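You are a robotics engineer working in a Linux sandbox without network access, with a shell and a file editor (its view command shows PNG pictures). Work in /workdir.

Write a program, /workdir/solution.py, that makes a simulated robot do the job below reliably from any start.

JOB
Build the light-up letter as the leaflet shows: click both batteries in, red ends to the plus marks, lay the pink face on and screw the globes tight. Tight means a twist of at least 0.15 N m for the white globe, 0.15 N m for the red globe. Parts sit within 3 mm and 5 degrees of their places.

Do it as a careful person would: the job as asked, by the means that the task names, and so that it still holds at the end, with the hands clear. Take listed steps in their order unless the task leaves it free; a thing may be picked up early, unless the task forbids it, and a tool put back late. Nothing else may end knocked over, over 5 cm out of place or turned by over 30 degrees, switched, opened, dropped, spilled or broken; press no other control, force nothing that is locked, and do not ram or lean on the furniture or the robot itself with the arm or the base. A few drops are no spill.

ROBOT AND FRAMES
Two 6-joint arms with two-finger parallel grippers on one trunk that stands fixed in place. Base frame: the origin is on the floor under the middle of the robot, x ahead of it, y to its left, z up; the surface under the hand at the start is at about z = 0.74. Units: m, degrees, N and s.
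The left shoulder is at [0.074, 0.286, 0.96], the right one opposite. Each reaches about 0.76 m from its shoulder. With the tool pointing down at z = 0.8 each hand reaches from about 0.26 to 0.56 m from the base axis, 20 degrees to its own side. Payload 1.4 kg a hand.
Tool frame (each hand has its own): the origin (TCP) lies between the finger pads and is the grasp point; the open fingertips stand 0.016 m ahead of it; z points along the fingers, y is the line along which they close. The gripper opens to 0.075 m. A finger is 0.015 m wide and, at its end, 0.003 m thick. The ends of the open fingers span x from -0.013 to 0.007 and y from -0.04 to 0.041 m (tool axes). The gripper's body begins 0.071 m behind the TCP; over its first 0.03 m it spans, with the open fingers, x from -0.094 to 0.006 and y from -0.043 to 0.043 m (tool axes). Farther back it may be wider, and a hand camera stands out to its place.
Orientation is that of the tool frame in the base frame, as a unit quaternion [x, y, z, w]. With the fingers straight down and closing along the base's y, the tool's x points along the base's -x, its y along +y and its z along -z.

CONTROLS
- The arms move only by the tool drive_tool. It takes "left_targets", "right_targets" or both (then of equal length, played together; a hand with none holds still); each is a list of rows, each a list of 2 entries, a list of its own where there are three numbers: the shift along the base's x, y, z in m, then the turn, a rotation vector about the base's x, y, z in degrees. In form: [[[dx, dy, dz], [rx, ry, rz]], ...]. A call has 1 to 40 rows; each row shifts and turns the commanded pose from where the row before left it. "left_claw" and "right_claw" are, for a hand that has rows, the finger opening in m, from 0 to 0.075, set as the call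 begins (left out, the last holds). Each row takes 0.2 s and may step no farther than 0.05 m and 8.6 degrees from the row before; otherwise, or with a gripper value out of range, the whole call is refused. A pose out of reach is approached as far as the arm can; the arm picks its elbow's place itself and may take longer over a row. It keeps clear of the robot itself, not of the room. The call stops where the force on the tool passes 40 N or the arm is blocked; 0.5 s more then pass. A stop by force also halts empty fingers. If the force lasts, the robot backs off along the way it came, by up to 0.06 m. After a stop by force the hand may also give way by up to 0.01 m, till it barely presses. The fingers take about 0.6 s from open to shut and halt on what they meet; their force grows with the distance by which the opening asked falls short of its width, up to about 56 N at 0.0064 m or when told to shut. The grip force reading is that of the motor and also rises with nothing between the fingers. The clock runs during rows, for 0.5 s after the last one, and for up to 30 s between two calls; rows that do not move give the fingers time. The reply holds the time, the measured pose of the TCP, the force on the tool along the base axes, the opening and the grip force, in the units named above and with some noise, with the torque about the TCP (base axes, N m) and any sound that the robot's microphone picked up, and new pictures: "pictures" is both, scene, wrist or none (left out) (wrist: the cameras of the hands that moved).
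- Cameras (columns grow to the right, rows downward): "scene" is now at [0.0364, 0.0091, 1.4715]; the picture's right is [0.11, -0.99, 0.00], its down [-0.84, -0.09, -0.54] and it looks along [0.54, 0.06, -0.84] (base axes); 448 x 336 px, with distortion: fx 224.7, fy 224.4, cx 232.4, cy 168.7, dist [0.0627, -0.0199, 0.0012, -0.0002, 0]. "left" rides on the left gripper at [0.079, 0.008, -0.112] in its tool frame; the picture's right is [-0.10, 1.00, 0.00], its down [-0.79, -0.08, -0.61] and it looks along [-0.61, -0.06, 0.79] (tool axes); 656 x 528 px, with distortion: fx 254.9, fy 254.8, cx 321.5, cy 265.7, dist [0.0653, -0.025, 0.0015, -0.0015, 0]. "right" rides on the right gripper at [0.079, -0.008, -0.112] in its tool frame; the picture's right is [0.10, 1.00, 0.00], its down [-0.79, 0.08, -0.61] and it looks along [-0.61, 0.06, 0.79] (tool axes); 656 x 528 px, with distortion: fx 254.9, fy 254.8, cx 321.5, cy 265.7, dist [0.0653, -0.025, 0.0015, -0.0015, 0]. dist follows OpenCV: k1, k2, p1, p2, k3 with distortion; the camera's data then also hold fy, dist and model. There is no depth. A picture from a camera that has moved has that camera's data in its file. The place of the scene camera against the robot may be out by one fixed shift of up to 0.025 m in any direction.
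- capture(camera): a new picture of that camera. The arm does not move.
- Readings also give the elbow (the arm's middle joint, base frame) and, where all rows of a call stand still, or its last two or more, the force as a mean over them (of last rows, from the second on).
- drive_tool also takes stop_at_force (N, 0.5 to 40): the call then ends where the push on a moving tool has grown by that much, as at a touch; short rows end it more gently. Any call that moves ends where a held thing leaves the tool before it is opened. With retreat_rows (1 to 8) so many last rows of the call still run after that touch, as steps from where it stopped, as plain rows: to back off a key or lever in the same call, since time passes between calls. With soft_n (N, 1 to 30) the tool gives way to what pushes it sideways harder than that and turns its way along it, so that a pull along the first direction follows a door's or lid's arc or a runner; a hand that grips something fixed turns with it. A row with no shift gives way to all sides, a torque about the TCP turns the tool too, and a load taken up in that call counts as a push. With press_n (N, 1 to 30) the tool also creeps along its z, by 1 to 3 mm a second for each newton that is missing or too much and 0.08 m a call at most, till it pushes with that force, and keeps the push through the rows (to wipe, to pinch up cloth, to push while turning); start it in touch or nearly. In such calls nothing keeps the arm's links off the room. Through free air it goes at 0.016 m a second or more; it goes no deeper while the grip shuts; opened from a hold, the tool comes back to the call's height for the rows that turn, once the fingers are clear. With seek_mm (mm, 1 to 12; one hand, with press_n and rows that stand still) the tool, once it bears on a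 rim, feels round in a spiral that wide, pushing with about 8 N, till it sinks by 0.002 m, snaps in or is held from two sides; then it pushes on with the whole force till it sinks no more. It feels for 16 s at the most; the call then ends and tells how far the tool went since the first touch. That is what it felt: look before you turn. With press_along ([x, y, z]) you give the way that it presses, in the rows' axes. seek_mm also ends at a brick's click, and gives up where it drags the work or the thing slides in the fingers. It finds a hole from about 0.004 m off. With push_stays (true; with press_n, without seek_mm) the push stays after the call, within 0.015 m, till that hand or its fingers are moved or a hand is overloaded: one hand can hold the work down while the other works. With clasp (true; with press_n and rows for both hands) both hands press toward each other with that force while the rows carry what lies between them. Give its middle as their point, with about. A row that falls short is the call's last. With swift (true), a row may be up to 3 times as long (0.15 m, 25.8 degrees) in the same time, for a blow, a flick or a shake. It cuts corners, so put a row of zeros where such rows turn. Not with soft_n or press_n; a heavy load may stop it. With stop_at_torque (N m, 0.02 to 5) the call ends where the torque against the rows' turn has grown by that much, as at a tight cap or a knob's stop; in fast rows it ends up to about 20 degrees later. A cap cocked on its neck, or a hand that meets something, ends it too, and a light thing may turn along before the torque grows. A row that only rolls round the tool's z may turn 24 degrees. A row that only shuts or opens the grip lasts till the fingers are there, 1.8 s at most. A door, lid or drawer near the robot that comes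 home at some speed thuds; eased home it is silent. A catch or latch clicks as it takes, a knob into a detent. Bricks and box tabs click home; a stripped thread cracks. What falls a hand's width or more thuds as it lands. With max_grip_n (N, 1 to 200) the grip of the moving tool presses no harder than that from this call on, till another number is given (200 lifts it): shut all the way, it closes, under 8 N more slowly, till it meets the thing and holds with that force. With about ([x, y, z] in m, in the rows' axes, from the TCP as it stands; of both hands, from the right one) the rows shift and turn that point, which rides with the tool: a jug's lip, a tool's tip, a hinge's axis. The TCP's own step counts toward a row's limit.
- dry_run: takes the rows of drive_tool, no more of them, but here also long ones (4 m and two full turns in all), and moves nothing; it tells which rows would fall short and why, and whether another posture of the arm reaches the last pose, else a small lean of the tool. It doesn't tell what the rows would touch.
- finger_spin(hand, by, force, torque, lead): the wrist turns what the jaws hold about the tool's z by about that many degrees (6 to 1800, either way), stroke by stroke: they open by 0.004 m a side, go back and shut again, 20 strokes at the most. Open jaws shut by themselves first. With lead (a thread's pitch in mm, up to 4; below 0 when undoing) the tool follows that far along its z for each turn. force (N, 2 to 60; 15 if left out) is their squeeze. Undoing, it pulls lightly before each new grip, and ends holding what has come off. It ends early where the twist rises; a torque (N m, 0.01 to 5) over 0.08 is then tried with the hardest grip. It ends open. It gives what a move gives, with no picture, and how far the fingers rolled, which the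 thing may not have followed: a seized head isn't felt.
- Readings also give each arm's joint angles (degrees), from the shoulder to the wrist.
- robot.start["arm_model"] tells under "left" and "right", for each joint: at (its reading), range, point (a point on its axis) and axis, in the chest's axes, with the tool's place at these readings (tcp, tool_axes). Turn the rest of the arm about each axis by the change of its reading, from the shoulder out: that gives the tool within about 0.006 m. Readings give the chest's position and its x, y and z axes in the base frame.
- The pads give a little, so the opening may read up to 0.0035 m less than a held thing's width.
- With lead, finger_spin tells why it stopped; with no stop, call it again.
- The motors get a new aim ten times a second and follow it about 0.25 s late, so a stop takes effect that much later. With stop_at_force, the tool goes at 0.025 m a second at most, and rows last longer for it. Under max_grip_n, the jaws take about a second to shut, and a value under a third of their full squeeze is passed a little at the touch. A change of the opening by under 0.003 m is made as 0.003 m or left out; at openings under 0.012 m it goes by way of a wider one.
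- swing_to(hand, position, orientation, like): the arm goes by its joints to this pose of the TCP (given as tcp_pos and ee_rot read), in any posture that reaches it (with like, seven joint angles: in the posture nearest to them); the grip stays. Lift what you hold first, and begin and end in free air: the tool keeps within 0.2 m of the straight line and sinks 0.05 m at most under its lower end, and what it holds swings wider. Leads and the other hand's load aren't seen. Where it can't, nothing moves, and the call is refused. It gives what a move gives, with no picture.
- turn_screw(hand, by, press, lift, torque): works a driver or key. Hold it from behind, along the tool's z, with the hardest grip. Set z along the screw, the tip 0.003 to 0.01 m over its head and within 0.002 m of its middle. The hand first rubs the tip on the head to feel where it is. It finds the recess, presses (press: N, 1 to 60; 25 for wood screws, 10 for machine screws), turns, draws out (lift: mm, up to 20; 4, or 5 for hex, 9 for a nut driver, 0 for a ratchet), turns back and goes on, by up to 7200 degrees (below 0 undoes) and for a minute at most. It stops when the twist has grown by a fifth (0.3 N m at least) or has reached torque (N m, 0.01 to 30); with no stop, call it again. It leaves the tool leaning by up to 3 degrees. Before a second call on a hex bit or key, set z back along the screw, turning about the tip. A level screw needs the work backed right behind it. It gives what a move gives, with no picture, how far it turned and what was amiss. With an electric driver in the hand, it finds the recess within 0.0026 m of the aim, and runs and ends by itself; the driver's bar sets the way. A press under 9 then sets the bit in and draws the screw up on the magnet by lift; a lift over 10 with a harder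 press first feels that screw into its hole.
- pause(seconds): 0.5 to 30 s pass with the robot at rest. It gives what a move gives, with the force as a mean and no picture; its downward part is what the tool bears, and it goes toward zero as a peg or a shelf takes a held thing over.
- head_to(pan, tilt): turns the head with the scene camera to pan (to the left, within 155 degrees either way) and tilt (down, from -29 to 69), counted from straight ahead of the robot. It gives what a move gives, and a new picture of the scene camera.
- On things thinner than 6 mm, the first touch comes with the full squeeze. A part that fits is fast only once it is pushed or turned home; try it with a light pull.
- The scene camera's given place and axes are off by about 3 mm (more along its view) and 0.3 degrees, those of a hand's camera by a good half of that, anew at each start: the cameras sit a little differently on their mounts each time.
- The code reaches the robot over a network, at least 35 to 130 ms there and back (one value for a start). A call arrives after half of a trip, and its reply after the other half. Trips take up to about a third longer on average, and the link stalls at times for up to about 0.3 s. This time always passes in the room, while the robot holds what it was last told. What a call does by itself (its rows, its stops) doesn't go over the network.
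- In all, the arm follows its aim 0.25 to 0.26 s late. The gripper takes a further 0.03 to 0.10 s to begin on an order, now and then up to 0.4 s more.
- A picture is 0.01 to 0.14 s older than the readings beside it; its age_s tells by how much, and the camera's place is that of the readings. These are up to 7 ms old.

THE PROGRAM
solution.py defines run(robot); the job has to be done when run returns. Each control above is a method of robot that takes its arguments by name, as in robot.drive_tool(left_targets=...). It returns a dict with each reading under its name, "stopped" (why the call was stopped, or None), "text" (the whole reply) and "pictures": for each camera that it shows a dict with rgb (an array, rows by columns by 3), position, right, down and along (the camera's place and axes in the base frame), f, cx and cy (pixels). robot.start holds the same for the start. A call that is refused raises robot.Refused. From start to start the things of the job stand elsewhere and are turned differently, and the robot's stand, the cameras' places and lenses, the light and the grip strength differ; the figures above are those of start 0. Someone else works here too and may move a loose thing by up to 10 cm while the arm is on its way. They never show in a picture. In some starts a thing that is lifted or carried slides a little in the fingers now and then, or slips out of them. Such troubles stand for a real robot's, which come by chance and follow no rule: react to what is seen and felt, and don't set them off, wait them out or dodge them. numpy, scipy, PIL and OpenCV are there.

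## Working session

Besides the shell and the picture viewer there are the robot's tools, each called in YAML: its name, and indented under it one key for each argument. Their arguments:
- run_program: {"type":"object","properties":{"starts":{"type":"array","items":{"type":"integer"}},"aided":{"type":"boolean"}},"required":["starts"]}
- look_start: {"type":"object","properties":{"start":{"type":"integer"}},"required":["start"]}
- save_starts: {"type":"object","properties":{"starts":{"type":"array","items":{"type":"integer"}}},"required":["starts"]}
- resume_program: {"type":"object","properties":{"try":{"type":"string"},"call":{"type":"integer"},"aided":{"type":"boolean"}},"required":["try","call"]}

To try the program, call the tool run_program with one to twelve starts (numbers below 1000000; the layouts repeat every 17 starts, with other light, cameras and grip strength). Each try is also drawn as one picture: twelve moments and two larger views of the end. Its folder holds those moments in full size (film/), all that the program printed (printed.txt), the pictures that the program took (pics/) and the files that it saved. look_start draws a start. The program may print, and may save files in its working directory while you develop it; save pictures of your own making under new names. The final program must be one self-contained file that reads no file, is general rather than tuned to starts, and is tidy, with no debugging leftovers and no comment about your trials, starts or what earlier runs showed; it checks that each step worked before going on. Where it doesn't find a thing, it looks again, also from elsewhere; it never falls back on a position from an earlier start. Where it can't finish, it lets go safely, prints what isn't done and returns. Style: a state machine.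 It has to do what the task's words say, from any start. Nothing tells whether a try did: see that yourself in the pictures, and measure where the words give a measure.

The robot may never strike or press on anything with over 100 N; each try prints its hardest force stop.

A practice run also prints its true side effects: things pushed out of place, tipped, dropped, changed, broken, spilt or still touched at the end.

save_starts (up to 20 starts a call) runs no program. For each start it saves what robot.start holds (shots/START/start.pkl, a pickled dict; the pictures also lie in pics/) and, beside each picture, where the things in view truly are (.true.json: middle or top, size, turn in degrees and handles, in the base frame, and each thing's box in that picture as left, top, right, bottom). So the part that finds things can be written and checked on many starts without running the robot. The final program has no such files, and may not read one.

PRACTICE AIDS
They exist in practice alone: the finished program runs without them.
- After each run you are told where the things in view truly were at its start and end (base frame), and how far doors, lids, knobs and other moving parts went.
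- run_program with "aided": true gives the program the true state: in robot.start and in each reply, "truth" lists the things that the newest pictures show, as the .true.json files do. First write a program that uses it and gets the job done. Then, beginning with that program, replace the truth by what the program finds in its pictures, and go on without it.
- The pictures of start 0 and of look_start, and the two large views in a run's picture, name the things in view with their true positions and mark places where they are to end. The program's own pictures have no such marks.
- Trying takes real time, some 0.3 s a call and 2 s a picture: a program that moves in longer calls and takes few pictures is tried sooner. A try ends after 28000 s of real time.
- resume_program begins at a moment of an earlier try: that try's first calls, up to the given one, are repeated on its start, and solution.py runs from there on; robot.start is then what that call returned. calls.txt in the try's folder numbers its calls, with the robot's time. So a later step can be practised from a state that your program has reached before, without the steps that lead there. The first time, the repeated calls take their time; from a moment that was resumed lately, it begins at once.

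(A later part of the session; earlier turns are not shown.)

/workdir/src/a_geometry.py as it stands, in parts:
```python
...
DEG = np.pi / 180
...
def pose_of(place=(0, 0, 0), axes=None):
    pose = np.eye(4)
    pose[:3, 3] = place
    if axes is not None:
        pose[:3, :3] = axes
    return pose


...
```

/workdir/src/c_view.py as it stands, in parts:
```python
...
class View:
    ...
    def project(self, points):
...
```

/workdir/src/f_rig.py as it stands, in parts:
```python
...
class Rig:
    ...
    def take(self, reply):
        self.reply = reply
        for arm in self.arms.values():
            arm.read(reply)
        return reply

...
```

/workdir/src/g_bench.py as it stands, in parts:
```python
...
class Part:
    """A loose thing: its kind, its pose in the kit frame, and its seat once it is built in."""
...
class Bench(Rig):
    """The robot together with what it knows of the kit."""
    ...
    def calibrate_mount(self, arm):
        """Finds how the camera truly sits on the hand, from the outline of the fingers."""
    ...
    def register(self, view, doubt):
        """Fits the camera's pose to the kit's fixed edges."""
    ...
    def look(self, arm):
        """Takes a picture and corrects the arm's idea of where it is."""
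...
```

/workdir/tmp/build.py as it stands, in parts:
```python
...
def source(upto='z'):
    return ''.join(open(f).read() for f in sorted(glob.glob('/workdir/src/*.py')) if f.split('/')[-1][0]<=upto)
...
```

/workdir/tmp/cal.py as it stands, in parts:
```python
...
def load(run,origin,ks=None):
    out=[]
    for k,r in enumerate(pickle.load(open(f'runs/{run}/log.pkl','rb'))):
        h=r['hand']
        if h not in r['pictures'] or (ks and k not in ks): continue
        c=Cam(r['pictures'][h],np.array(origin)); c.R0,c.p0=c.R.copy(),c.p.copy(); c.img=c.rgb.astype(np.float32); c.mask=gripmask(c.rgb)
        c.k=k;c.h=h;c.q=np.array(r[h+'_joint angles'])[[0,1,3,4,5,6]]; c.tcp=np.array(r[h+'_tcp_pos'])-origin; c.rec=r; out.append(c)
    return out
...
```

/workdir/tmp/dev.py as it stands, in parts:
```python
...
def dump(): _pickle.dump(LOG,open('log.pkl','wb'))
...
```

```bash
cd /workdir; cat src/e_search.py src/f_rig.py src/g_bench.py; cat tmp/dev.py tmp/x1.py tmp/build.py
```

```text
# ---------------------------------------------------------------- searching

TABLE_HEIGHT = 0.74


def ramp(values, low, high):
    return np.clip((values - low) / (high - low), 0, 1)


def colour_charts(image):
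    """How much each pixel looks like the board, or is white, red, blue or pink."""
    red, green, blue = np.moveaxis(cv2.GaussianBlur(image, (0, 0), 0.7) + 6, 2, 0)
    lit = ramp(np.maximum(red, blue), 30, 55)
    warmth = (red - blue) / (red + blue)
    return {"board": lit * ramp(warmth, 0.20, 0.30) * ramp(green / red, 0.50, 0.60) * ramp(green / blue, 1.1, 1.3),
            "white": ramp(blue, 50, 80) * ramp(warmth, 0.32, 0.22) * ramp(red / green, 0.85, 0.92)
            * ramp(green / blue, 0.92, 0.98),
            "red": lit * ramp(green / red, 0.55, 0.42) * ramp(blue / red, 0.60, 0.48),
            "blue": lit * ramp(blue / red, 1.25, 1.6),
            "pink": lit * ramp(blue / green, 0.93, 1.05) * ramp(red / green, 1.03, 1.10)}


def seek(view, chart, height, middle, span, cell, draw, size, headings):
    """Lays a chart flat at a height and slides a signed stencil over it.

    draw(paint) paints the stencil by calls of paint(outline, weight).  Gives
    the score and the best heading for each place, and the places themselves.
    """
    radius = int(size / cell)
    ticks = [m + cell * np.arange(-int(s / cell) - radius, int(s / cell) + radius + 1)
             for m, s in zip(middle, np.broadcast_to(span, 2))]
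    grid = np.stack(np.meshgrid(*ticks, [height], indexing="ij"), -1)[:, :, 0]
    values, seen = view.sample(chart, grid)
    flat = ((2 * values - 1) * seen).astype(np.float32)
    scores = []
    for angle in headings:
        stencil = np.zeros((2 * radius + 1, 2 * radius + 1), np.float32)

        def paint(outline, weight):
            corners = (np.asarray(outline)[:, :2] @ rot(UP * angle)[:2, :2].T) / cell + radius
            cv2.fillPoly(stencil, [np.round(corners[:, ::-1] * 8).astype(np.int32)], weight, shift=3)

        draw(paint)
        for part in (stencil > 0, stencil < 0):
            stencil[part] /= 2 * np.abs(stencil[part]).sum()
        scores.append(cv2.matchTemplate(flat, stencil, cv2.TM_CCORR))
    scores = np.array(scores)
    return scores.max(0), np.asarray(headings)[scores.argmax(0)], grid[radius:-radius, radius:-radius]


def best_poses(result, least, count=1, apart=0.02):
    """The highest peaks of a search, as level poses."""
    scores, headings, places = result
    scores, found = scores.copy(), []
    while len(found) < count and scores.max() > least:
        peak = np.unravel_index(scores.argmax(), scores.shape)
        found.append(pose_of(places[peak], rot(UP * headings[peak])))
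        scores[np.linalg.norm(places - places[peak], axis=2) < apart] = -1
    return found


def box(x0, x1, y0, y1):
    return np.array([[x0, y0], [x1, y0], [x1, y1], [x0, y1]])


def seek_kit(view, height, middle, span, headings):
    """The brown board with the shell on it."""
    near, far, half = BOARD
    lift = (view.eye[2] - height) / (view.eye[2] - height - RIM / 2)
    shell = (letter(0)[:, :2] * lift + (1 - lift) * (view.eye[:2] - middle))

    def draw(paint):
        paint(box(near - 0.03, far + 0.015, -half - 0.03, half + 0.03), -1)
        paint(box(near, far, -half, half), 1)
        paint(letter(0, -0.03), 4)
        paint(shell, -4)

    return seek(view, colour_charts(view.image)["board"], height, middle, span, 0.005, draw, 0.48, headings)


# ---------------------------------------------------------------- moving

class Setback(Exception):
    """A step did not work out."""


class Rig:
    """The robot, driven in joint space through its Cartesian rows."""

    def __init__(self, robot):
        self.robot, self.reply = robot, robot.start
        self.arms = {side: Arm(robot.start, side) for side in ("left", "right")}

    def take(self, reply):
        self.reply = reply
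        for arm in self.arms.values():
            arm.read(reply)
        return reply

    def play(self, arm, track, width=None, look=False, **options):
        """Commands these joint angles, one to a row.  Gives the reason of a stop, if any."""
        rows, pose = [], arm.chain(arm.aim)[0]
        for joints in track:
            following = arm.chain(joints)[0]
            step, pose = gap(pose, following), following
            parts = int(max(np.linalg.norm(step[:3]) / 0.045, np.linalg.norm(step[3:]) / (8 * DEG))) + 1
            rows += [[(step[:3] / parts).tolist(), (step[3:] / parts / DEG).tolist()]] * parts
        if width is not None:
            options[arm.side + "_claw"] = float(width)
        for begin in range(0, len(rows), 40):
            options[arm.side + "_targets"] = rows[begin:begin + 40]
            if look and begin + 40 >= len(rows):
                options["pictures"] = "wrist"
            if self.take(self.robot.drive_tool(**options))["stopped"]:
                arm.aim = arm.joints
                return self.reply["stopped"]
        arm.aim = np.array(track[-1])
        return None

    def track(self, arm, targets, pace=0.03, turn=7 * DEG):
        """The joint angles along straight lines from the last aim through these poses."""
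        joints, pose, track = arm.aim, arm.tool(arm.aim), []
        for target in targets:
            step = gap(pose, target)
            count = int(max(np.linalg.norm(step[:3]) / pace, np.linalg.norm(step[3:]) / turn)) + 1
            leg, last = [], joints
            for k in range(1, count + 1):
                leg.append(arm.solve(moved(pose, step * k / count), last))
                last = last if leg[-1] is None else leg[-1]
            if leg[-1] is None:
                raise Setback("a pose is out of reach")
            track += [angles for angles in leg if angles is not None]
            joints, pose = leg[-1], target
        return track

    def move(self, arm, *targets, width=None, pace=0.03, look=False, **options):
        stop = self.play(arm, self.track(arm, targets, pace), width, look, **options)
        if stop:
            raise Setback("the arm was stopped: " + str(stop))

    @staticmethod
    def wiggle(joints, size=1.0, count=8):
        """A dying swing of every joint, which leaves it in the middle of its friction."""
        sway = FRICTION * np.array([2.6, 1.9, -1.9, 1.9, 3.0, 3.0]) * size
        return [joints + sway * (-1) ** k * (1 - k / count) for k in range(count + 1)]

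    def settle(self, arm, *targets, within=0.0012, tries=3, width=None, pace=0.03, look=False):
        """Moves through free air to a pose, and closely."""
        for attempt in range(tries):
            track = self.track(arm, targets if attempt == 0 else targets[-1:], pace)
            stop = self.play(arm, track + self.wiggle(track[-1]), width, look and attempt == tries - 1)
            if stop:
                raise Setback("the arm was stopped: " + str(stop))
            arm.aim = arm.aim + 0.7 * (arm.joints - arm.aim)
            if np.linalg.norm(gap(arm.tool(), targets[-1])[:3]) < within:
                break


# ---------------------------------------------------------------- the bench

class Relief:
    """A height map of the kit in millimetre cells, to tell what hides what."""

    CORNER = np.array([-0.25, -0.55])

    def __init__(self):
        self.heights = np.full((600, 1100), -BOARD_THICK, np.float32)

    def fill(self, outline, height):
        cells = np.round((np.asarray(outline)[:, 1::-1] - self.CORNER[::-1]) * 8000).astype(np.int32)
        cv2.fillPoly(self.heights, [cells], float(height), shift=3)

    def disc(self, middle, radius, height):
        self.fill(arc([middle[0], middle[1], 0], radius, 0, 360, 20), height)

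    def at(self, points):
        cells = np.round((points[..., :2] - self.CORNER) * 1000).astype(int)
        return self.heights[np.clip(cells[..., 0], 0, 599), np.clip(cells[..., 1], 0, 1099)]

    def shows(self, points, eye):
        rays = points[:, None] + unit(eye - points)[:, None] * np.arange(0.004, 0.11, 0.0012)[:, None]
        return ~(self.at(rays) > rays[..., 2] + 0.0004).any(1)


class Part:
    """A loose thing: its kind, its pose in the kit frame, and its seat once it is built in."""

    def __init__(self, kind, pose):
        self.kind, self.pose, self.seat = kind, pose, None
        self.in_hand = None                                   # its pose in the tool frame

    def hulls(self):
        """Convex pieces that cover it, in its own frame."""
        if self.kind == "face":
            ring = letter(0)[:, :3]
            stem, near = ring[:, 1] < 0, ring[:, 0] < 0.001
            pieces = (stem & ~near, stem & near, ~stem & near, ~stem & (ring[:, 0] > -0.005))
            return [np.vstack([ring[piece], ring[piece] + UP * FACE_THICK]) for piece in pieces]
        if self.kind == "cell":
            axes = ((0, 1, 0), (0, 0, 1))
            return [np.vstack([arc([x, 0, 0], CELL_RADIUS, 0, 360, 10, axes)[:, :3] for x in (-CELL_HALF, CELL_HALF)])]
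        rings = [arc(UP * np.sin(a) * GLOBE_RADIUS, np.cos(a) * GLOBE_RADIUS, 0, 360, 14)[:, :3]
                 for a in np.arange(-75, 76, 25) * DEG]
        return [np.vstack(rings + [arc(-UP * GLOBE_HEIGHT, 0.008, 0, 360, 8)[:, :3]])]

    def edges(self, eye):
        if self.kind == "face":
            return face_edges(eye)
        if self.kind == "cell":
            return cell_edges(eye)
        return globe_edges(eye, RED if self.kind == "red" else PALE)


class Bench(Rig):
    """The robot together with what it knows of the kit."""

    def __init__(self, robot):
        super().__init__(robot)
        self.parts, self.plus_ends = [], [0, 0]

    def seated(self, kind):
        return [part for part in self.parts if part.kind == kind and part.seat is not None]

    def relief(self, without=None):
        relief = Relief()
        relief.fill(box(BOARD[0], BOARD[1], -BOARD[2], BOARD[2]), 0)
        relief.fill(letter(0), RIM)
        relief.fill(letter(0, WALL), 0.003)
        for post in POSTS:
            relief.disc(post, 0.008, RIM)
        lying = [part for part in self.parts if part is not without and part.in_hand is None]
        for part in lying:
            if part.kind == "face":
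                relief.fill(apply(part.pose, letter(0)[:, :3]), part.pose[2, 3] + FACE_THICK)
        for post in POSTS:
            relief.disc(post, THREAD_RADIUS, THREAD_TOP)
            relief.disc(post, 0.0025, POST_TOP)
        for part in lying:
            if part.kind == "cell":
                outline = np.c_[box(-CELL_HALF, CELL_HALF, -CELL_RADIUS, CELL_RADIUS), np.zeros(4)]
                relief.fill(apply(part.pose, outline), part.pose[2, 3] + 0.8 * CELL_RADIUS)
            elif part.kind != "face":
                for radius, height in ((1.0, 0.2), (0.85, 0.7), (0.55, 1.0)):
                    relief.disc(part.pose[:2, 3], radius * GLOBE_RADIUS, part.pose[2, 3] + height * GLOBE_RADIUS)
        return relief

    def fixed_edges(self, eye, relief):
        """The edges in sight of the board and of the letter as it now stands."""
        parts = [board_edges(eye), foot_edges(eye)]
        if self.seated("face"):
            lid = self.seated("face")[0].pose
            edges = face_edges(apply(inverse(lid), eye), holes=False)
            parts.append(np.c_[apply(lid, edges[:, :3]), edges[:, 3:]])
        else:
            full = [part.seat for part in self.seated("cell")]
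            empty = [(HOLDERS[k], self.plus_ends[k]) for k in range(2) if k not in full]
            parts.append(open_shell_edges(eye, empty))
        edges = np.vstack(parts)
        return edges[relief.shows(edges[:, :3], eye)]

    def picture(self, arm):
        """The hand camera's view from where the arm stands, placed by the arm's readings."""
        if arm.side not in self.reply.get("pictures", {}):
            reply = self.robot.capture(camera=arm.side)
            self.reply = dict(self.reply, pictures=reply["pictures"])
        view = View(self.reply["pictures"][arm.side])
        view.pose = arm.tool() @ arm.mount
        view.hide_hand(arm.tool(), arm.width)
        return view

    def calibrate_mount(self, arm):
        """Finds how the camera truly sits on the hand, from the outline of the fingers."""
        view = View(self.reply["pictures"][arm.side])
        view.pose, anchor = arm.mount, pose_of(arm.mount[:3, 3])
        edges = finger_edges(arm.width) - np.r_[view.eye, np.zeros(6)]
        match = view.fit(lambda pose: edges, anchor, spread(0.003, 0.002), 10, 0.5)
        if match.holds(45, 0.65):
            arm.mount = anchor @ inverse(match.pose) @ arm.mount
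        return match.holds(45, 0.65)

    def register(self, view, doubt):
        """Fits the camera's pose to the kit's fixed edges."""
        anchor, relief = pose_of(view.eye), self.relief()

        def model(pose):
            eye = apply(anchor @ inverse(pose), view.eye)
            return self.fixed_edges(eye, relief) - np.r_[view.eye, np.zeros(6)]

        sigma = np.sqrt(np.diag(doubt))
        pixels = view.focal[0] * (sigma[:3].max() / view.eye[2] + sigma[3:].max())
        match = view.fit(model, anchor, np.linalg.inv(doubt), max(6, 2.5 * pixels), 1.5)
        match.pose = anchor @ inverse(match.pose) @ view.pose
        return match

    def look(self, arm):
        """Takes a picture and corrects the arm's idea of where it is."""
        view = self.picture(arm)
        hand = view.hidden.copy()
        if arm.load:
            for hull in arm.load.hulls():
                view.hide(apply(arm.tool() @ arm.load.in_hand, hull), 5)
        match = self.register(view, arm.camera_doubt())
        view.placed = match.holds(60, 0.6)
        if view.placed:
            arm.learn(match.pose, match.information)
            view.pose = arm.tool() @ arm.mount
        view.hidden = hand
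        return view

    def fit_part(self, view, part, pose, prior, reach=10):
        relief = self.relief(without=part)

        def model(pose):
            edges = part.edges(apply(inverse(pose), view.eye))
            return edges[relief.shows(apply(pose, edges[:, :3]), view.eye)]

        return view.fit(model, pose, prior, reach, 0.7)


import pickle as _pickle, time as _time
np.set_printoptions(precision=4,suppress=True,linewidth=200)
LOG=[]
def mm(v): return np.round(np.asarray(v)*1e3,1)
def dg(v): return np.round(np.asarray(v)/DEG,1)
def show(g): return '%s mm %s deg'%(mm(g[:3]),dg(g[3:]))
class Rec:
    def __init__(s,robot): s._r=robot; s.start=robot.start; s.Refused=robot.Refused; s.n=0; LOG.append(('start',{},s._slim(robot.start)))
    def _slim(s,r):
        d=dict(r); d['pictures']={c:dict(p,rgb=cv2.imencode('.png',np.asarray(p['rgb']),[cv2.IMWRITE_PNG_COMPRESSION,1])[1]) for c,p in (r.get('pictures') or {}).items()}; return d
    def __getattr__(s,name):
        def f(**kw):
            r=getattr(s._r,name)(**kw); s.n+=1; LOG.append((name,kw,s._slim(r)))
            extra=[l for l in r['text'].split('\n') if not l.startswith(('time_s','left_','right_','chest','head pan','left joints','right joints','pictures'))]
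            if extra or r.get('stopped'): print('   [call %d t=%s]'%(s.n,r.get('time_s')),r.get('stopped'),extra)
            return r
        return f
def dump(): _pickle.dump(LOG,open('log.pkl','wb'))
_register=Bench.register
def _reg(s,view,doubt):
    m=_register(s,view,doubt); print('   look call',s.robot.n,'inliers',m.inliers,'share %.2f'%m.share,show(gap(view.pose,m.pose))); return m
Bench.register=_reg
def start_up(robot,sides=('right','left')):
    b=Bench(Rec(robot))
    for a in b.arms.values(): b.calibrate_mount(a)
    v=View(robot.start['pictures']['scene']); K=best_poses(seek_kit(v,.749,np.array([.42,0]),(.25,.35),np.arange(-40,41,4)*DEG),0)[0]
    for a in b.arms.values(): a.state[:4]=np.r_[K[:3,3],heading(K)]
    b.plus_ends=[1,1]
    b.parts=[Part('face',pose_of([0,.255,.010]))]+[Part('cell',pose_of([-.033,y,.011])) for y in(-.165,-.22)]+[Part(k,pose_of([x,y,.021])) for k,x,y in(('white',.067,-.165),('white',.067,-.235),('white',.137,-.27),('red',.067,-.305),('red',.137,-.2))]
    for a in b.arms.values(): park(b,a)
    for side in sides[::-1]:
        a=b.arms[side]; sg=1 if side=='right' else -1
        for p,be,le in(([0.02,-.08*sg,.2],10,15),([0.03,-.03*sg,.13],60,25),([0.05,-.05*sg,.11],0,25)):
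            b.settle(a,pose_of(p,tool_axes(be*sg*DEG,le*DEG)),tries=1,look=True); b.look(a)
        print(side,a.state[:4],dg(a.state[4:10]))
        if side!=sides[0]: park(b,a)
    return b
def park(b,a):
    sg=1 if a.side=='left' else -1
    t=a.tool(); b.move(a,raised(t,max(0,.16-t[2,3])),inverse(a.kit)@pose_of([.33,.42*sg,.97],tool_axes(0,10*DEG)))
def run(robot):
    try: main(robot)
    finally: dump()
def main(robot):
    b=start_up(robot,('right',)); a=b.arms['right']
    for lean,be in((30,0),(10,80)):
        T=pose_of([-0.02,-0.115,0.04],tool_axes(be*DEG,lean*DEG))
        if be: T[:2,3]=[0.01,-0.3]
        b.settle(a,raised(T,.05),T,width=0,look=True,tries=2); b.look(a)
        def rep(tag):
            Jm=a.chain(a.joints)[1]; tq=Jm.T@np.r_[a.force,a.moment]
            print('#',tag,'tip',mm(apply(a.tool(),[0,0,.016])),'F',a.force,'M',a.moment,'dq',np.round((a.aim-a.joints)/DEG,2),'tq',tq.round(2))
        for d in([0,0,-.02],[0,0,-.03],[0,0,-.04],[0,0,-.05],[0,0,-.06],[0,.008,-.06],[0,-.008,-.06],[.008,0,-.06],[-.008,0,-.06],[0,0,-.04],[0,0,0]):
            tr=b.track(a,[moved(T,np.r_[d,0,0,0])],.005); st=b.play(a,tr+[tr[-1]]*3); rep(str(d))
            if st: break
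        b.settle(a,T); rep('free')
        q=a.aim.copy()
        r=b.take(b.robot.drive_tool(right_targets=[[[0,0,0],[0,0,0]]]*20,press_n=12,press_along=[0,0,-1])); rep('press_n')
        r=b.take(b.robot.pause(seconds=1)); rep('pause')
        b.play(a,b.track(a,[raised(T,.06)])); b.play(a,b.wiggle(a.aim)); rep('after lift')
        a.aim=a.joints
        b.settle(a,T); rep('free')
        r=b.take(b.robot.drive_tool(right_targets=[[[0,0,-.005],[0,0,0]]]*14,stop_at_force=8)); rep('stop_at')
        r=b.take(b.robot.pause(seconds=1)); rep('pause'); a.aim=a.joints
        b.play(a,b.track(a,[raised(T,.06)])); b.play(a,b.wiggle(a.aim)); rep('after lift'); a.aim=a.joints
import glob,sys
def source(upto='z'):
    return ''.join(open(f).read() for f in sorted(glob.glob('/workdir/src/*.py')) if f.split('/')[-1][0]<=upto)
if __name__=='__main__':
    s=source()
    for f in sys.argv[1:]: s+='\n'+open(f).read()
    open('/workdir/solution.py','w').write(s.rstrip()+'\n')
    compile(s,'solution.py','exec')
```

```bash
cd /workdir; ls runs/003_start0 runs/003_start0/pics | head -80; ls runs/004_start11/pics | head -100; cat tmp/mm.py tmp/crop.py; cat shots/0/pics/*right.true.json | head -c 3500
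```

```text
runs/003_start0:
calls.txt
film
film.png
log.pkl
pics
printed.txt
solution.py

runs/003_start0/pics:
000_left.json
000_left.png
000_right.json
000_right.png
000_scene.json
000_scene.png
001_left.json
001_left.png
001_scene.json
001_scene.png
003_left.json
003_left.png
004_left.json
004_left.png
006_left.json
006_left.png
007_left.json
007_left.png
008_left.json
008_left.png
009_left.json
009_left.png
009_scene.json
009_scene.png
010_left.json
010_left.png
012_right.json
012_right.png
012_scene.json
012_scene.png
013_right.json
013_right.png
015_right.json
015_right.png
016_right.json
016_right.png
018_right.json
018_right.png
019_right.json
019_right.png
020_right.json
020_right.png
022_right.json
022_right.png
022_scene.json
022_scene.png
000_left.json
000_left.png
000_right.json
000_right.png
000_scene.json
000_scene.png
002_right.json
002_right.png
002_scene.json
002_scene.png
003_right.json
003_right.png
004_right.json
004_right.png
005_right.json
005_right.png
007_right.json
007_right.png
008_right.json
008_right.png
010_right.json
010_right.png
011_right.json
011_right.png
012_right.json
012_right.png
014_right.json
014_right.png
015_right.json
015_right.png
016_right.json
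016_right.png
019_right.json
019_right.png
021_right.json
021_right.png
022_right.json
022_right.png
024_right.json
024_right.png
025_right.json
025_right.png
028_left.json
028_left.png
030_left.json
030_left.png
031_left.json
031_left.png
033_left.json
033_left.png
034_left.json
034_left.png
036_left.json
036_left.png
037_left.json
037_left.png
038_left.json
038_left.png
040_left.json
040_left.png
040_scene.json
040_scene.png
import sys,cv2,numpy as np
# usage: mm.py out cols scale rot files...
out,cols,sc,rot=sys.argv[1],int(sys.argv[2]),float(sys.argv[3]),int(sys.argv[4])
ims=[]
for f in sys.argv[5:]:
    im=cv2.imread(f)
    if rot and 'scene' not in f: im=im[::-1,::-1].copy()
    if im.shape[:2]!=(528,656): im=cv2.resize(im,(656,528))
    im=cv2.resize(im,None,fx=sc,fy=sc,interpolation=cv2.INTER_CUBIC if sc>1 else cv2.INTER_AREA)
    cv2.putText(im,f.split('/')[-1][:-4],(5,18),0,0.55,(0,255,0),2)
    ims.append(im)
while len(ims)%cols: ims.append(np.zeros_like(ims[0]))
cv2.imwrite(out,np.vstack([np.hstack(ims[i:i+cols]) for i in range(0,len(ims),cols)]))
import sys,cv2,numpy as np
# crop.py out cols scale  file:x0:y0:w:h ... (coords in the 180-turned picture)
out,cols,sc=sys.argv[1],int(sys.argv[2]),float(sys.argv[3]); ims=[]
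for a in sys.argv[4:]:
    f,x,y,w,h=a.split(':'); x,y,w,h=map(int,(x,y,w,h))
    im=cv2.imread(f)
    if 'scene' not in f and 'film' not in f: im=im[::-1,::-1]
    c=np.zeros((h,w,3),np.uint8); s=im[y:y+h,x:x+w]; c[:s.shape[0],:s.shape[1]]=s
    c=cv2.resize(c,None,fx=sc,fy=sc,interpolation=cv2.INTER_CUBIC)
    cv2.putText(c,f.split('/')[-1][:-4],(5,18),0,0.5,(0,255,0),1); ims.append(c)
while len(ims)%cols: ims.append(np.zeros_like(ims[0]))
cv2.imwrite(out,np.vstack([np.hstack(ims[i:i+cols]) for i in range(0,len(ims),cols)]))
{"time_s": 0.0, "things": [{"name": "marquee letter face", "centre": [0.496, 0.265, 0.763], "size": [0.262, 0.158, 0.009], "yaw": 0.0, "tilt": 0, "foot_top_z": [0.759, 0.768], "box": [508, 214, 689, 340]}, {"name": "battery", "centre": [0.412, -0.155, 0.76], "size": [0.05, 0.014, 0.014], "yaw": 0.0, "tilt": 0, "foot_top_z": [0.753, 0.767], "box": [353, 182, 373, 221]}, {"name": "battery", "centre": [0.412, -0.21, 0.76], "size": [0.05, 0.014, 0.014], "yaw": 0.0, "tilt": 0, "foot_top_z": [0.753, 0.767], "box": [314, 175, 331, 215]}, {"name": "white globe", "centre": [0.512, -0.155, 0.768], "size": [0.034, 0.033, 0.037], "yaw": -90.0, "tilt": 0, "foot_top_z": [0.749, 0.786], "box": [336, 254, 359, 278]}, {"name": "red globe", "centre": [0.512, -0.295, 0.768], "size": [0.034, 0.033, 0.037], "yaw": -90.0, "tilt": 0, "foot_top_z": [0.749, 0.786], "box": [257, 244, 267, 267]}, {"name": "white globe", "centre": [0.512, -0.225, 0.768], "size": [0.034, 0.033, 0.037], "yaw": -90.0, "tilt": 0, "foot_top_z": [0.749, 0.786], "box": [291, 248, 313, 273]}, {"name": "red globe", "centre": [0.582, -0.19, 0.768], "size": [0.034, 0.033, 0.037], "yaw": -90.0, "tilt": 0, "foot_top_z": [0.749, 0.786], "box": [307, 285, 328, 308]}, {"name": "white globe", "centre": [0.582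, -0.26, 0.768], "size": [0.034, 0.033, 0.037], "yaw": -90.0, "tilt": 0, "foot_top_z": [0.749, 0.786], "box": [265, 281, 286, 303]}, {"name": "marquee letter shell", "centre": [0.496, 0.01, 0.773], "size": [0.262, 0.158, 0.049], "yaw": 0.0, "tilt": 0, "foot_top_z": [0.749, 0.798], "box": [378, 182, 538, 327]}, {"name": "marquee letter work board", "centre": [0.497, 0.01, 0.75], "size": [0.76, 0.3, 0.02], "yaw": -90.0, "tilt": 0, "foot_top_z": [0.74, 0.76], "box": [189, 113, 689, 345]}]}
```

View /workdir/start0/pics/000_right.png

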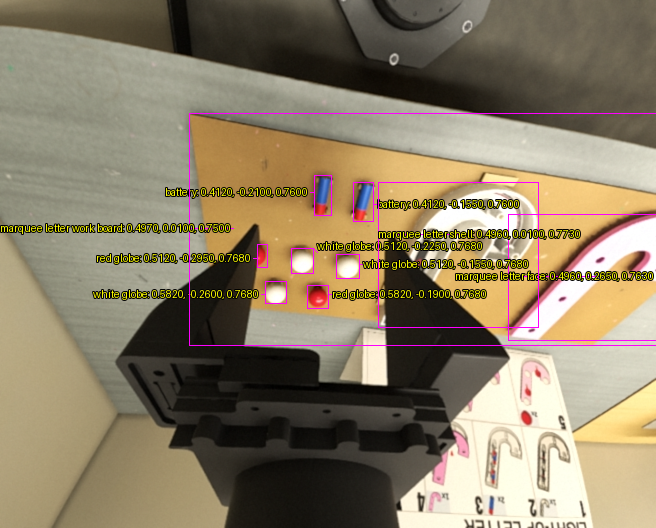

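```bash
cd /workdir; python3 tmp/mm.py tmp/a.png 4 0.6 1 runs/004_start11/pics/0{03,04,05,07,08,10,11,12,14,15,16,19,21,22,24,25}_right.png
```

```text
(no output)
```

View /workdir/tmp/a.png

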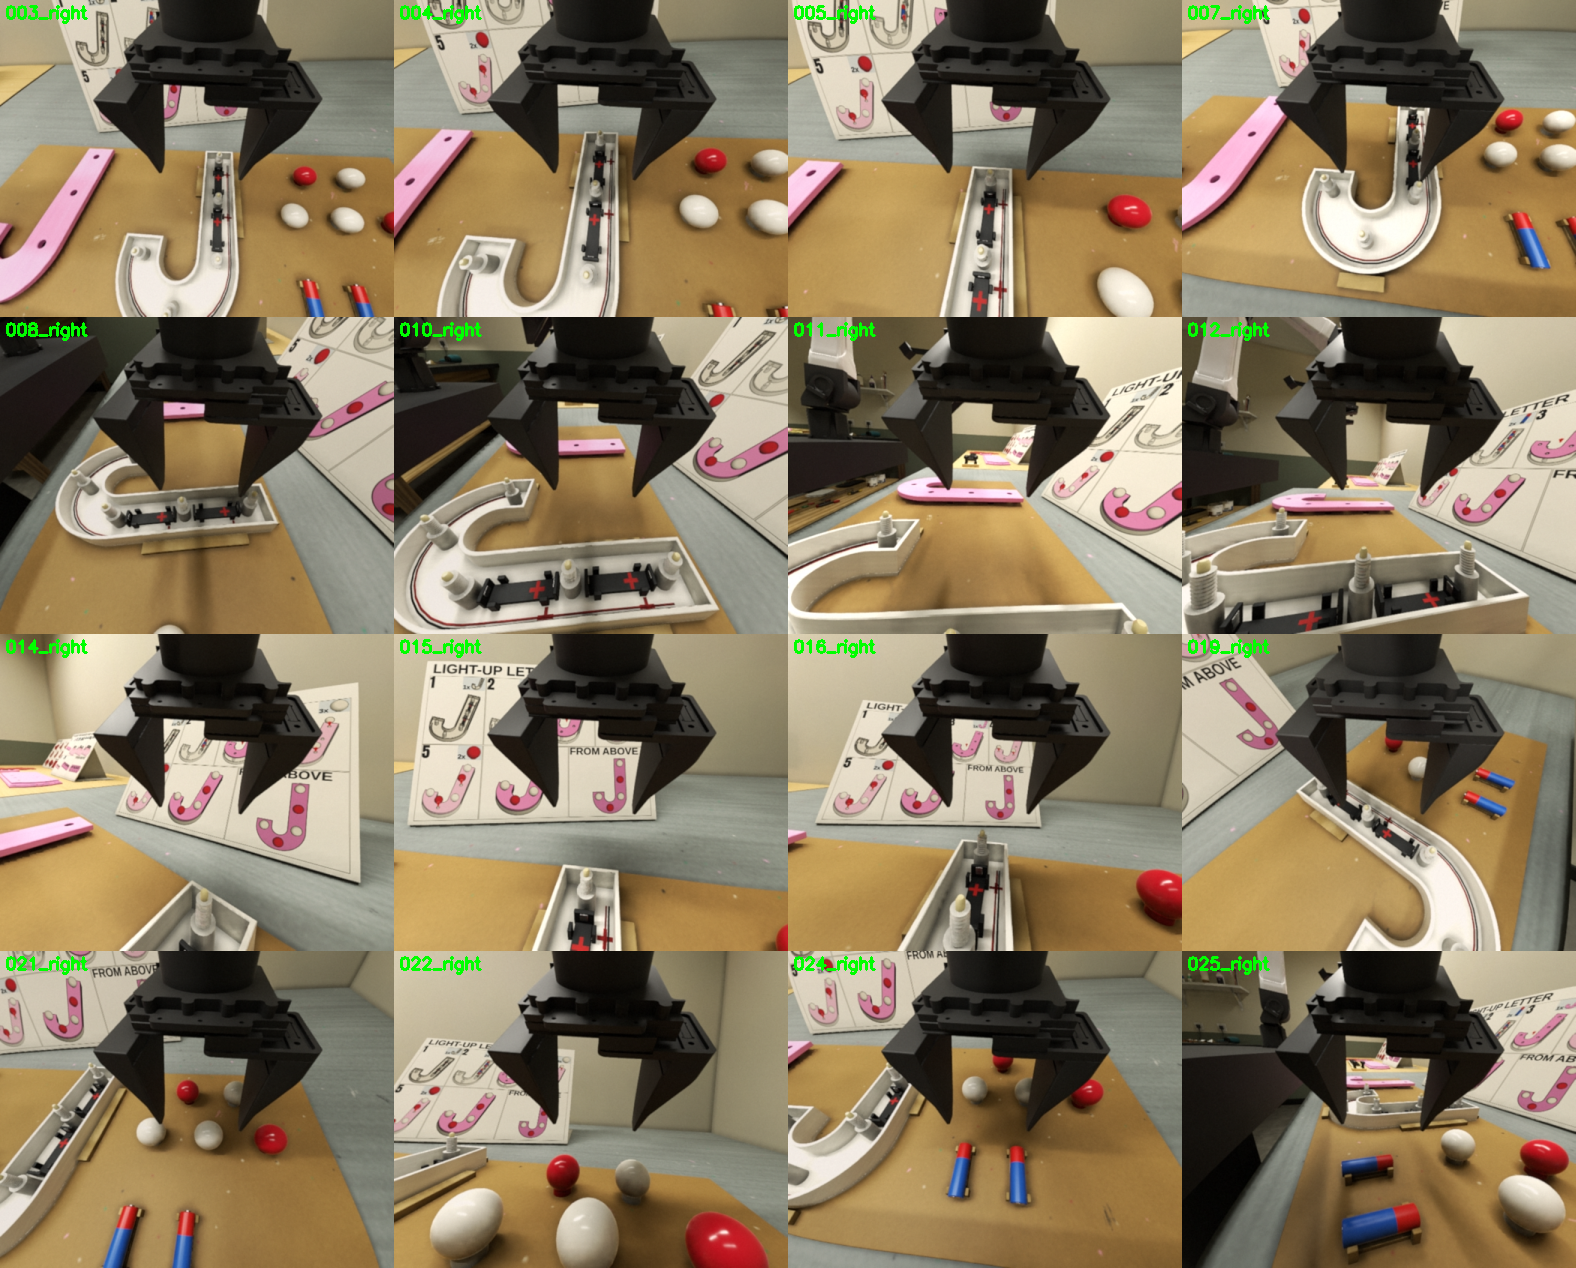

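```bash
cd /workdir; P=runs/004_start11/pics; python3 tmp/crop.py tmp/a.png 2 2.4 $P/010_right.png:90:340:330:190 $P/012_right.png:200:338:330:190 $P/016_right.png:160:338:330:190 $P/025_right.png:130:320:330:190 $P/022_right.png:40:338:330:190 $P/024_right.png:160:280:330:190
```

```text
(no output)
```

View /workdir/tmp/a.png

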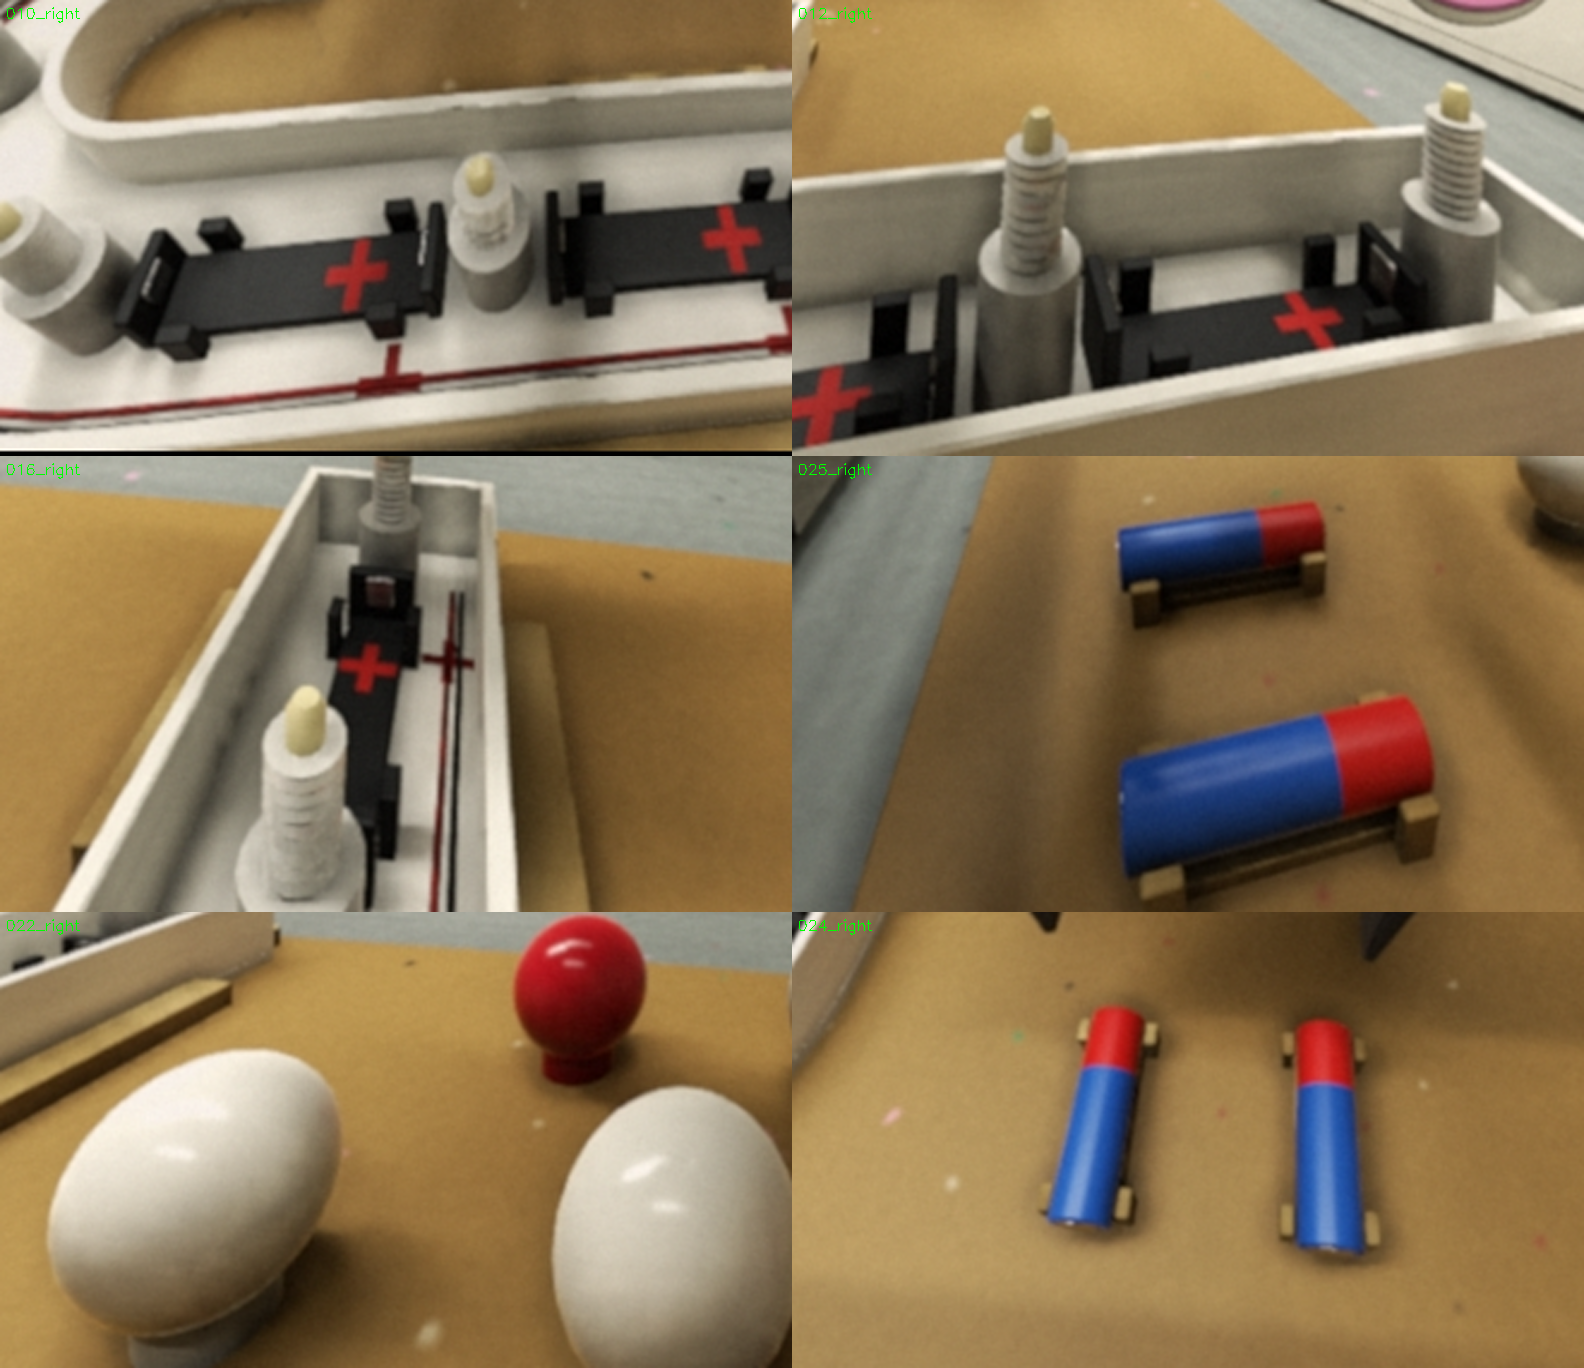

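```bash
cd /workdir; cat tmp/t3.py; python3 -c "
import pickle
L=pickle.load(open('runs/004_start11/log.pkl','rb')); print(len(L)); print([type(x) for x in L[1]] if not isinstance(L[1],dict) else L[1].keys())
L=pickle.load(open('runs/006_start11/log.pkl','rb'))
for n,kw,r in L:
    if 'reach' in r['text'] : print(r['text']); break
"; cat runs/006_start11/calls.txt | head -30
```

```text
import sys,pickle,time,json; sys.path.insert(0,'tmp')
from build import source
exec(source()); np.set_printoptions(precision=4,suppress=True,linewidth=200)
for s in range(17):
    d=pickle.load(open(f'shots/{s}/start.pkl','rb'))
    tr=[t for c in('scene','left','right') for t in json.load(open(f'shots/{s}/pics/000_{c}.true.json'))['things'] if 'shell' in t['name']][0]['centre']
    o=np.array([tr[0]-.0515,tr[1],.749])
    t0=time.time(); v=View(d['pictures']['scene']); r=seek_kit(v,.749,np.array([.42,0]),(.25,.35),np.arange(-40,41,4)*DEG); K=best_poses(r,0)[0]
    print(s,'scene %.2f'%r[0].max(),((K[:3,3]-o)*1e3).round(),round(heading(K)/DEG),'%.1fs'%(time.time()-t0),end=' ')
    for h in('left','right'):
        a=Arm(d,h); v=View(d['pictures'][h]); v.pose=a.mount; anchor=pose_of(v.eye); E=finger_edges(a.width); E[:,:3]-=v.eye
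        m=v.fit(lambda p:E,anchor,spread(.003,.002),10,.5); M=anchor@inverse(m.pose)@a.mount
        print(h,(gap(a.mount,M)[:3]*1e3).round(1),m.inliers,round(m.share,2),end=' ')
    print()
29
dict_keys(['stopped', 'text', 'time_s', 'left_tcp_pos', 'left_ee_rot', 'left_wrist_force', 'left_mean force', 'left_moment', 'left_width', 'left_gripper_force', 'left_joint angles', 'left_elbow', 'right_tcp_pos', 'right_ee_rot', 'right_wrist_force', 'right_mean force', 'right_moment', 'right_width', 'right_gripper_force', 'right_joint angles', 'right_elbow', "right joints allow a turn about the tool's z of", 'chest position', 'chest axes', 'head pan, tilt', 'truth', 'pictures', 'tag', 'hand', 'cmd'])
time_s: 20.9
left_tcp_pos: [0.3289, 0.4205, 0.9723]
left_ee_rot: [-0.003, 0.996, 0.008, 0.093]
left_wrist_force: [-0.6, -0.6, -0.4]
left_moment: [0.01, 0.02, 0.06]
left_width: 0.075
left_gripper_force: 0.0
left_joint angles: [-22.8, 4.3, 0.0, 100.9, 64.6, 86.7, -22.2]
left_elbow: [0.0971, 0.3149, 1.2229]
right_tcp_pos: [0.2821, -0.1038, 0.8184]
right_ee_rot: [0.004, 0.963, -0.013, 0.271]
right_wrist_force: [0.1, -0.1, 1.5]
right_moment: [-0.02, 0.07, -0.01]
right_width: 0.0
right_gripper_force: 36.2
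right_joint angles: [49.2, 7.0, 0.0, 138.9, 13.6, 114.4, 45.2]
right_elbow: [0.094, -0.2601, 1.2221]
right hand out of reach, approached as far as the arm can: row 6 (row 6: the arm would meet the robot's body; short by 0.025 m and 0.0 degrees)
right joints allow a turn about the tool's z of: [70.0, -130.0]
chest position: [0.0, 0.0, 0.9599]
chest axes: [[1.0, 0.0, 0.0], [0.0, 1.0, 0.0], [0.0, 0.0, 1.0]]
head pan, tilt: [6.0, 65.2]
1 3.5 s drive_tool
2 5.8 s drive_tool
3 10.6 s drive_tool
4 14.7 s drive_tool
5 19.0 s drive_tool
6 20.9 s drive_tool
7 21.7 s drive_tool
8 22.6 s drive_tool
9 23.4 s drive_tool
10 24.3 s drive_tool
11 25.1 s drive_tool
12 25.9 s drive_tool
13 26.8 s drive_tool
14 27.8 s drive_tool
15 28.6 s drive_tool
16 29.5 s drive_tool
17 31.7 s drive_tool
18 34.5 s drive_tool
19 37.1 s drive_tool
20 40.0 s drive_tool
21 40.8 s drive_tool
22 41.6 s drive_tool
23 43.2 s pause
24 44.2 s drive_tool
25 46.7 s drive_tool
26 47.9 s drive_tool
27 48.7 s drive_tool
28 49.5 s drive_tool
29 50.3 s drive_tool
30 52.0 s pause
```

```bash
cd /workdir; cat > tmp/off.py <<'EOF'
import sys,pickle,time,json; sys.path.insert(0,'/workdir/tmp')
from build import source
exec(source()); np.set_printoptions(precision=4,suppress=True,linewidth=200)
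def mm(v): return np.round(np.asarray(v)*1e3,1)
def dg(v): return np.round(np.asarray(v)/DEG,1)
def show(g): return '%s mm %s deg'%(mm(g[:3]),dg(g[3:]))
class Fake:
    def __init__(s,start): s.start=start
def nominal(b):
    b.plus_ends=[1,1]
    b.parts=[Part('face',pose_of([0,.255,.010]))]+[Part('cell',pose_of([-.033,y,.011])) for y in(-.165,-.22)]+[Part(k,pose_of([x,y,.021])) for k,x,y in(('white',.067,-.165),('white',.067,-.235),('white',.137,-.27),('red',.067,-.305),('red',.137,-.2))]
def draw(view,items,scale=3,box=None):
    im=cv2.resize(view.image[...,::-1].astype(np.uint8),None,fx=scale,fy=scale,interpolation=cv2.INTER_CUBIC)
    for pts,col in items:
        for p in (view.project(pts)+.5)*scale-.5:
            if np.all(np.abs(p)<5000): cv2.circle(im,(int(round(p[0]*8)),int(round(p[1]*8))),8,col,-1,cv2.LINE_AA,3)
    return im
def around(view,im,pt,w,h,scale=3):
    c=(view.project(np.array([pt]))[0]+.5)*scale
    return cv2.getRectSubPix(im,(w,h),(float(c[0]),float(c[1])))[::-1,::-1].copy()
def sheet(ims,cols,out='/workdir/tmp/a.png'):
    ims=list(ims)
    while len(ims)%cols: ims.append(np.zeros_like(ims[0]))
    cv2.imwrite(out,np.vstack([np.hstack(ims[i:i+cols]) for i in range(0,len(ims),cols)]))
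EOF
cat > tmp/t4.py <<'EOF'
from off import *
out=[]
for run,o in(('004_start11',[.346-.0515,.01,.749]),('003_start0',[.496-.0515,.01,.749])):
    L=pickle.load(open(f'runs/{run}/log.pkl','rb'))
    b=Bench(Fake(L[0])); nominal(b)
    for a in b.arms.values(): b.calibrate_mount(a); a.state[:3]=o
    for rep in range(2):
      for i,r in enumerate(L):
        b.take(r)
        for side in r['pictures']:
            if side=='scene' or (i and side!=r['hand']): continue
            a=b.arms[side]; v=b.look(a)
            if rep and v.placed:
                m=b.register(v,np.diag([.001]*3+[.005]*3)**2); v.pose=m.pose
                out.append((run,i,side,v,m.inliers)); print(run,i,side,m.inliers,round(m.share,2),mm(v.eye))
pickle.dump([(r,i,s,v.__dict__,n) for r,i,s,v,n in out],open('tmp/views.pkl','wb'))
EOF
cd /workdir && PYTHONPATH=tmp python3 tmp/t4.py
```

```text
Traceback (most recent call last):
  File "/workdir/tmp/t4.py", line 1, in <module>
    from off import *
  File "/workdir/tmp/off.py", line 3, in <module>
    exec(source()); np.set_printoptions(precision=4,suppress=True,linewidth=200)
    ~~~~^^^^^^^^^^
  File "<string>", line 7, in <module>
ModuleNotFoundError: No module named 'cv2'
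```

```bash
cd /workdir && python3 tmp/t4.py
```

```text
Traceback (most recent call last):
  File "/workdir/tmp/t4.py", line 5, in <module>
    b=Bench(Fake(L[0])); nominal(b)
  File "<string>", line 706, in __init__
  File "<string>", line 580, in __init__
  File "<string>", line 384, in __init__
KeyError: 'arm_model'
```

```bash
cd /workdir && python3 -c "
import pickle
for r in ('004_start11','003_start0'):
  L=pickle.load(open(f'runs/{r}/log.pkl','rb'))
  for x in L[:3]: print([k for k in x.keys() if not k.startswith(('left','right'))], x.get('tag'),x.get('hand'), list(x['pictures']))
"; sed -i "s/L=pickle.load(open(f'runs\/{run}\/log.pkl','rb'))/L=[pickle.load(open('shots\/%s\/start.pkl'%run.split('start')[1],'rb'))]+pickle.load(open(f'runs\/{run}\/log.pkl','rb'))/" tmp/t4.py; python3 tmp/t4.py
```

```text
['stopped', 'text', 'time_s', 'chest position', 'chest axes', 'head pan, tilt', 'truth', 'pictures', 'tag', 'hand', 'cmd']  left []
['stopped', 'text', 'time_s', 'chest position', 'chest axes', 'head pan, tilt', 'truth', 'pictures', 'tag', 'hand', 'cmd']  right ['scene', 'right']
['stopped', 'text', 'time_s', 'chest position', 'chest axes', 'head pan, tilt', 'truth', 'pictures', 'tag', 'hand', 'cmd']  right ['right']
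['stopped', 'text', 'time_s', 'chest position', 'chest axes', 'head pan, tilt', 'truth', 'pictures', 'tag', 'hand', 'cmd']  left ['scene', 'left']
['stopped', 'text', 'time_s', 'chest position', 'chest axes', 'head pan, tilt', 'truth', 'pictures', 'tag', 'hand', 'cmd']  right []
['stopped', 'text', 'time_s', 'chest position', 'chest axes', 'head pan, tilt', 'truth', 'pictures', 'tag', 'hand', 'cmd']  left ['left']
004_start11 0 right 406 0.94 [ -47.9 -237.8  334.8]
004_start11 0 left 257 0.91 [-97.5  34.3 333.1]
004_start11 2 right 393 0.93 [ -80.2 -319.7  313. ]
004_start11 3 right 259 1.0 [-15.2 -44.2 268. ]
004_start11 4 right 254 0.98 [  1.5 -66.  199.1]
004_start11 5 right 169 0.97 [ 52.7 -66.8 189.1]
004_start11 6 right 195 0.97 [-75.5 -23.6 193.9]
004_start11 7 right 345 0.97 [  97.  -139.2  189.9]
004_start11 8 right 375 0.97 [  94.4 -105.4  163.5]
004_start11 9 right 234 0.94 [ 87.9 -99.8 120.6]
004_start11 10 right 288 0.93 [  63.7 -149.3   98.7]
004_start11 11 right 70 0.86 [ 91.  -94.8 126.6]
004_start11 12 right 86 0.95 [ 73.4 -67.3 152.6]
004_start11 13 right 122 0.98 [ 12.9 -68.8 112.4]
004_start11 15 right 262 0.99 [ 16.8   7.6 197.6]
004_start11 16 right 229 0.94 [ -19.6 -240.6  185.6]
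004_start11 17 right 76 0.81 [ -17.6 -242.2   94.6]
004_start11 18 right 216 0.95 [ -78.  -202.3  166.9]
004_start11 19 right 175 0.74 [ -54.  -286.1  117.3]
004_start11 21 left 236 0.94 [-12.8 263.4 266.6]
004_start11 23 left 204 0.87 [ 25.4 309.9 129.4]
004_start11 25 left 374 0.97 [ 43.6 119.8 261. ]
004_start11 26 left 346 0.99 [ 94.1  71.6 186.4]
004_start11 27 left 349 0.96 [ 48.  116.3 145.8]
004_start11 28 left 226 0.97 [-10.   16.1 202.6]
004_start11 29 left 272 0.92 [-70.8 342.8 311.7]
003_start0 0 right 251 0.99 [-154.5 -244.3  336.2]
003_start0 0 left 265 0.88 [-247.7   40.4  329.1]
003_start0 1 left 264 0.96 [-188.2  195.1  331.2]
003_start0 3 left 155 0.99 [-78.3  55.4 213.2]
003_start0 6 left 66 0.96 [ 41.5  -4.1 141. ]
003_start0 8 left 177 0.93 [-19.5 259.  244.5]
003_start0 9 left 156 1.0 [-100.4  262.2  183. ]
003_start0 11 right 257 0.95 [ -17.3 -249.2  218.8]
003_start0 12 right 168 0.97 [ -97.3 -210.5  165.6]
003_start0 17 right 170 0.92 [-180.3  -73.9  241.1]
003_start0 18 right 384 0.98 [ -41.1 -166.8  237.3]
003_start0 19 right 191 0.95 [-272.8 -367.6  379.1]
```

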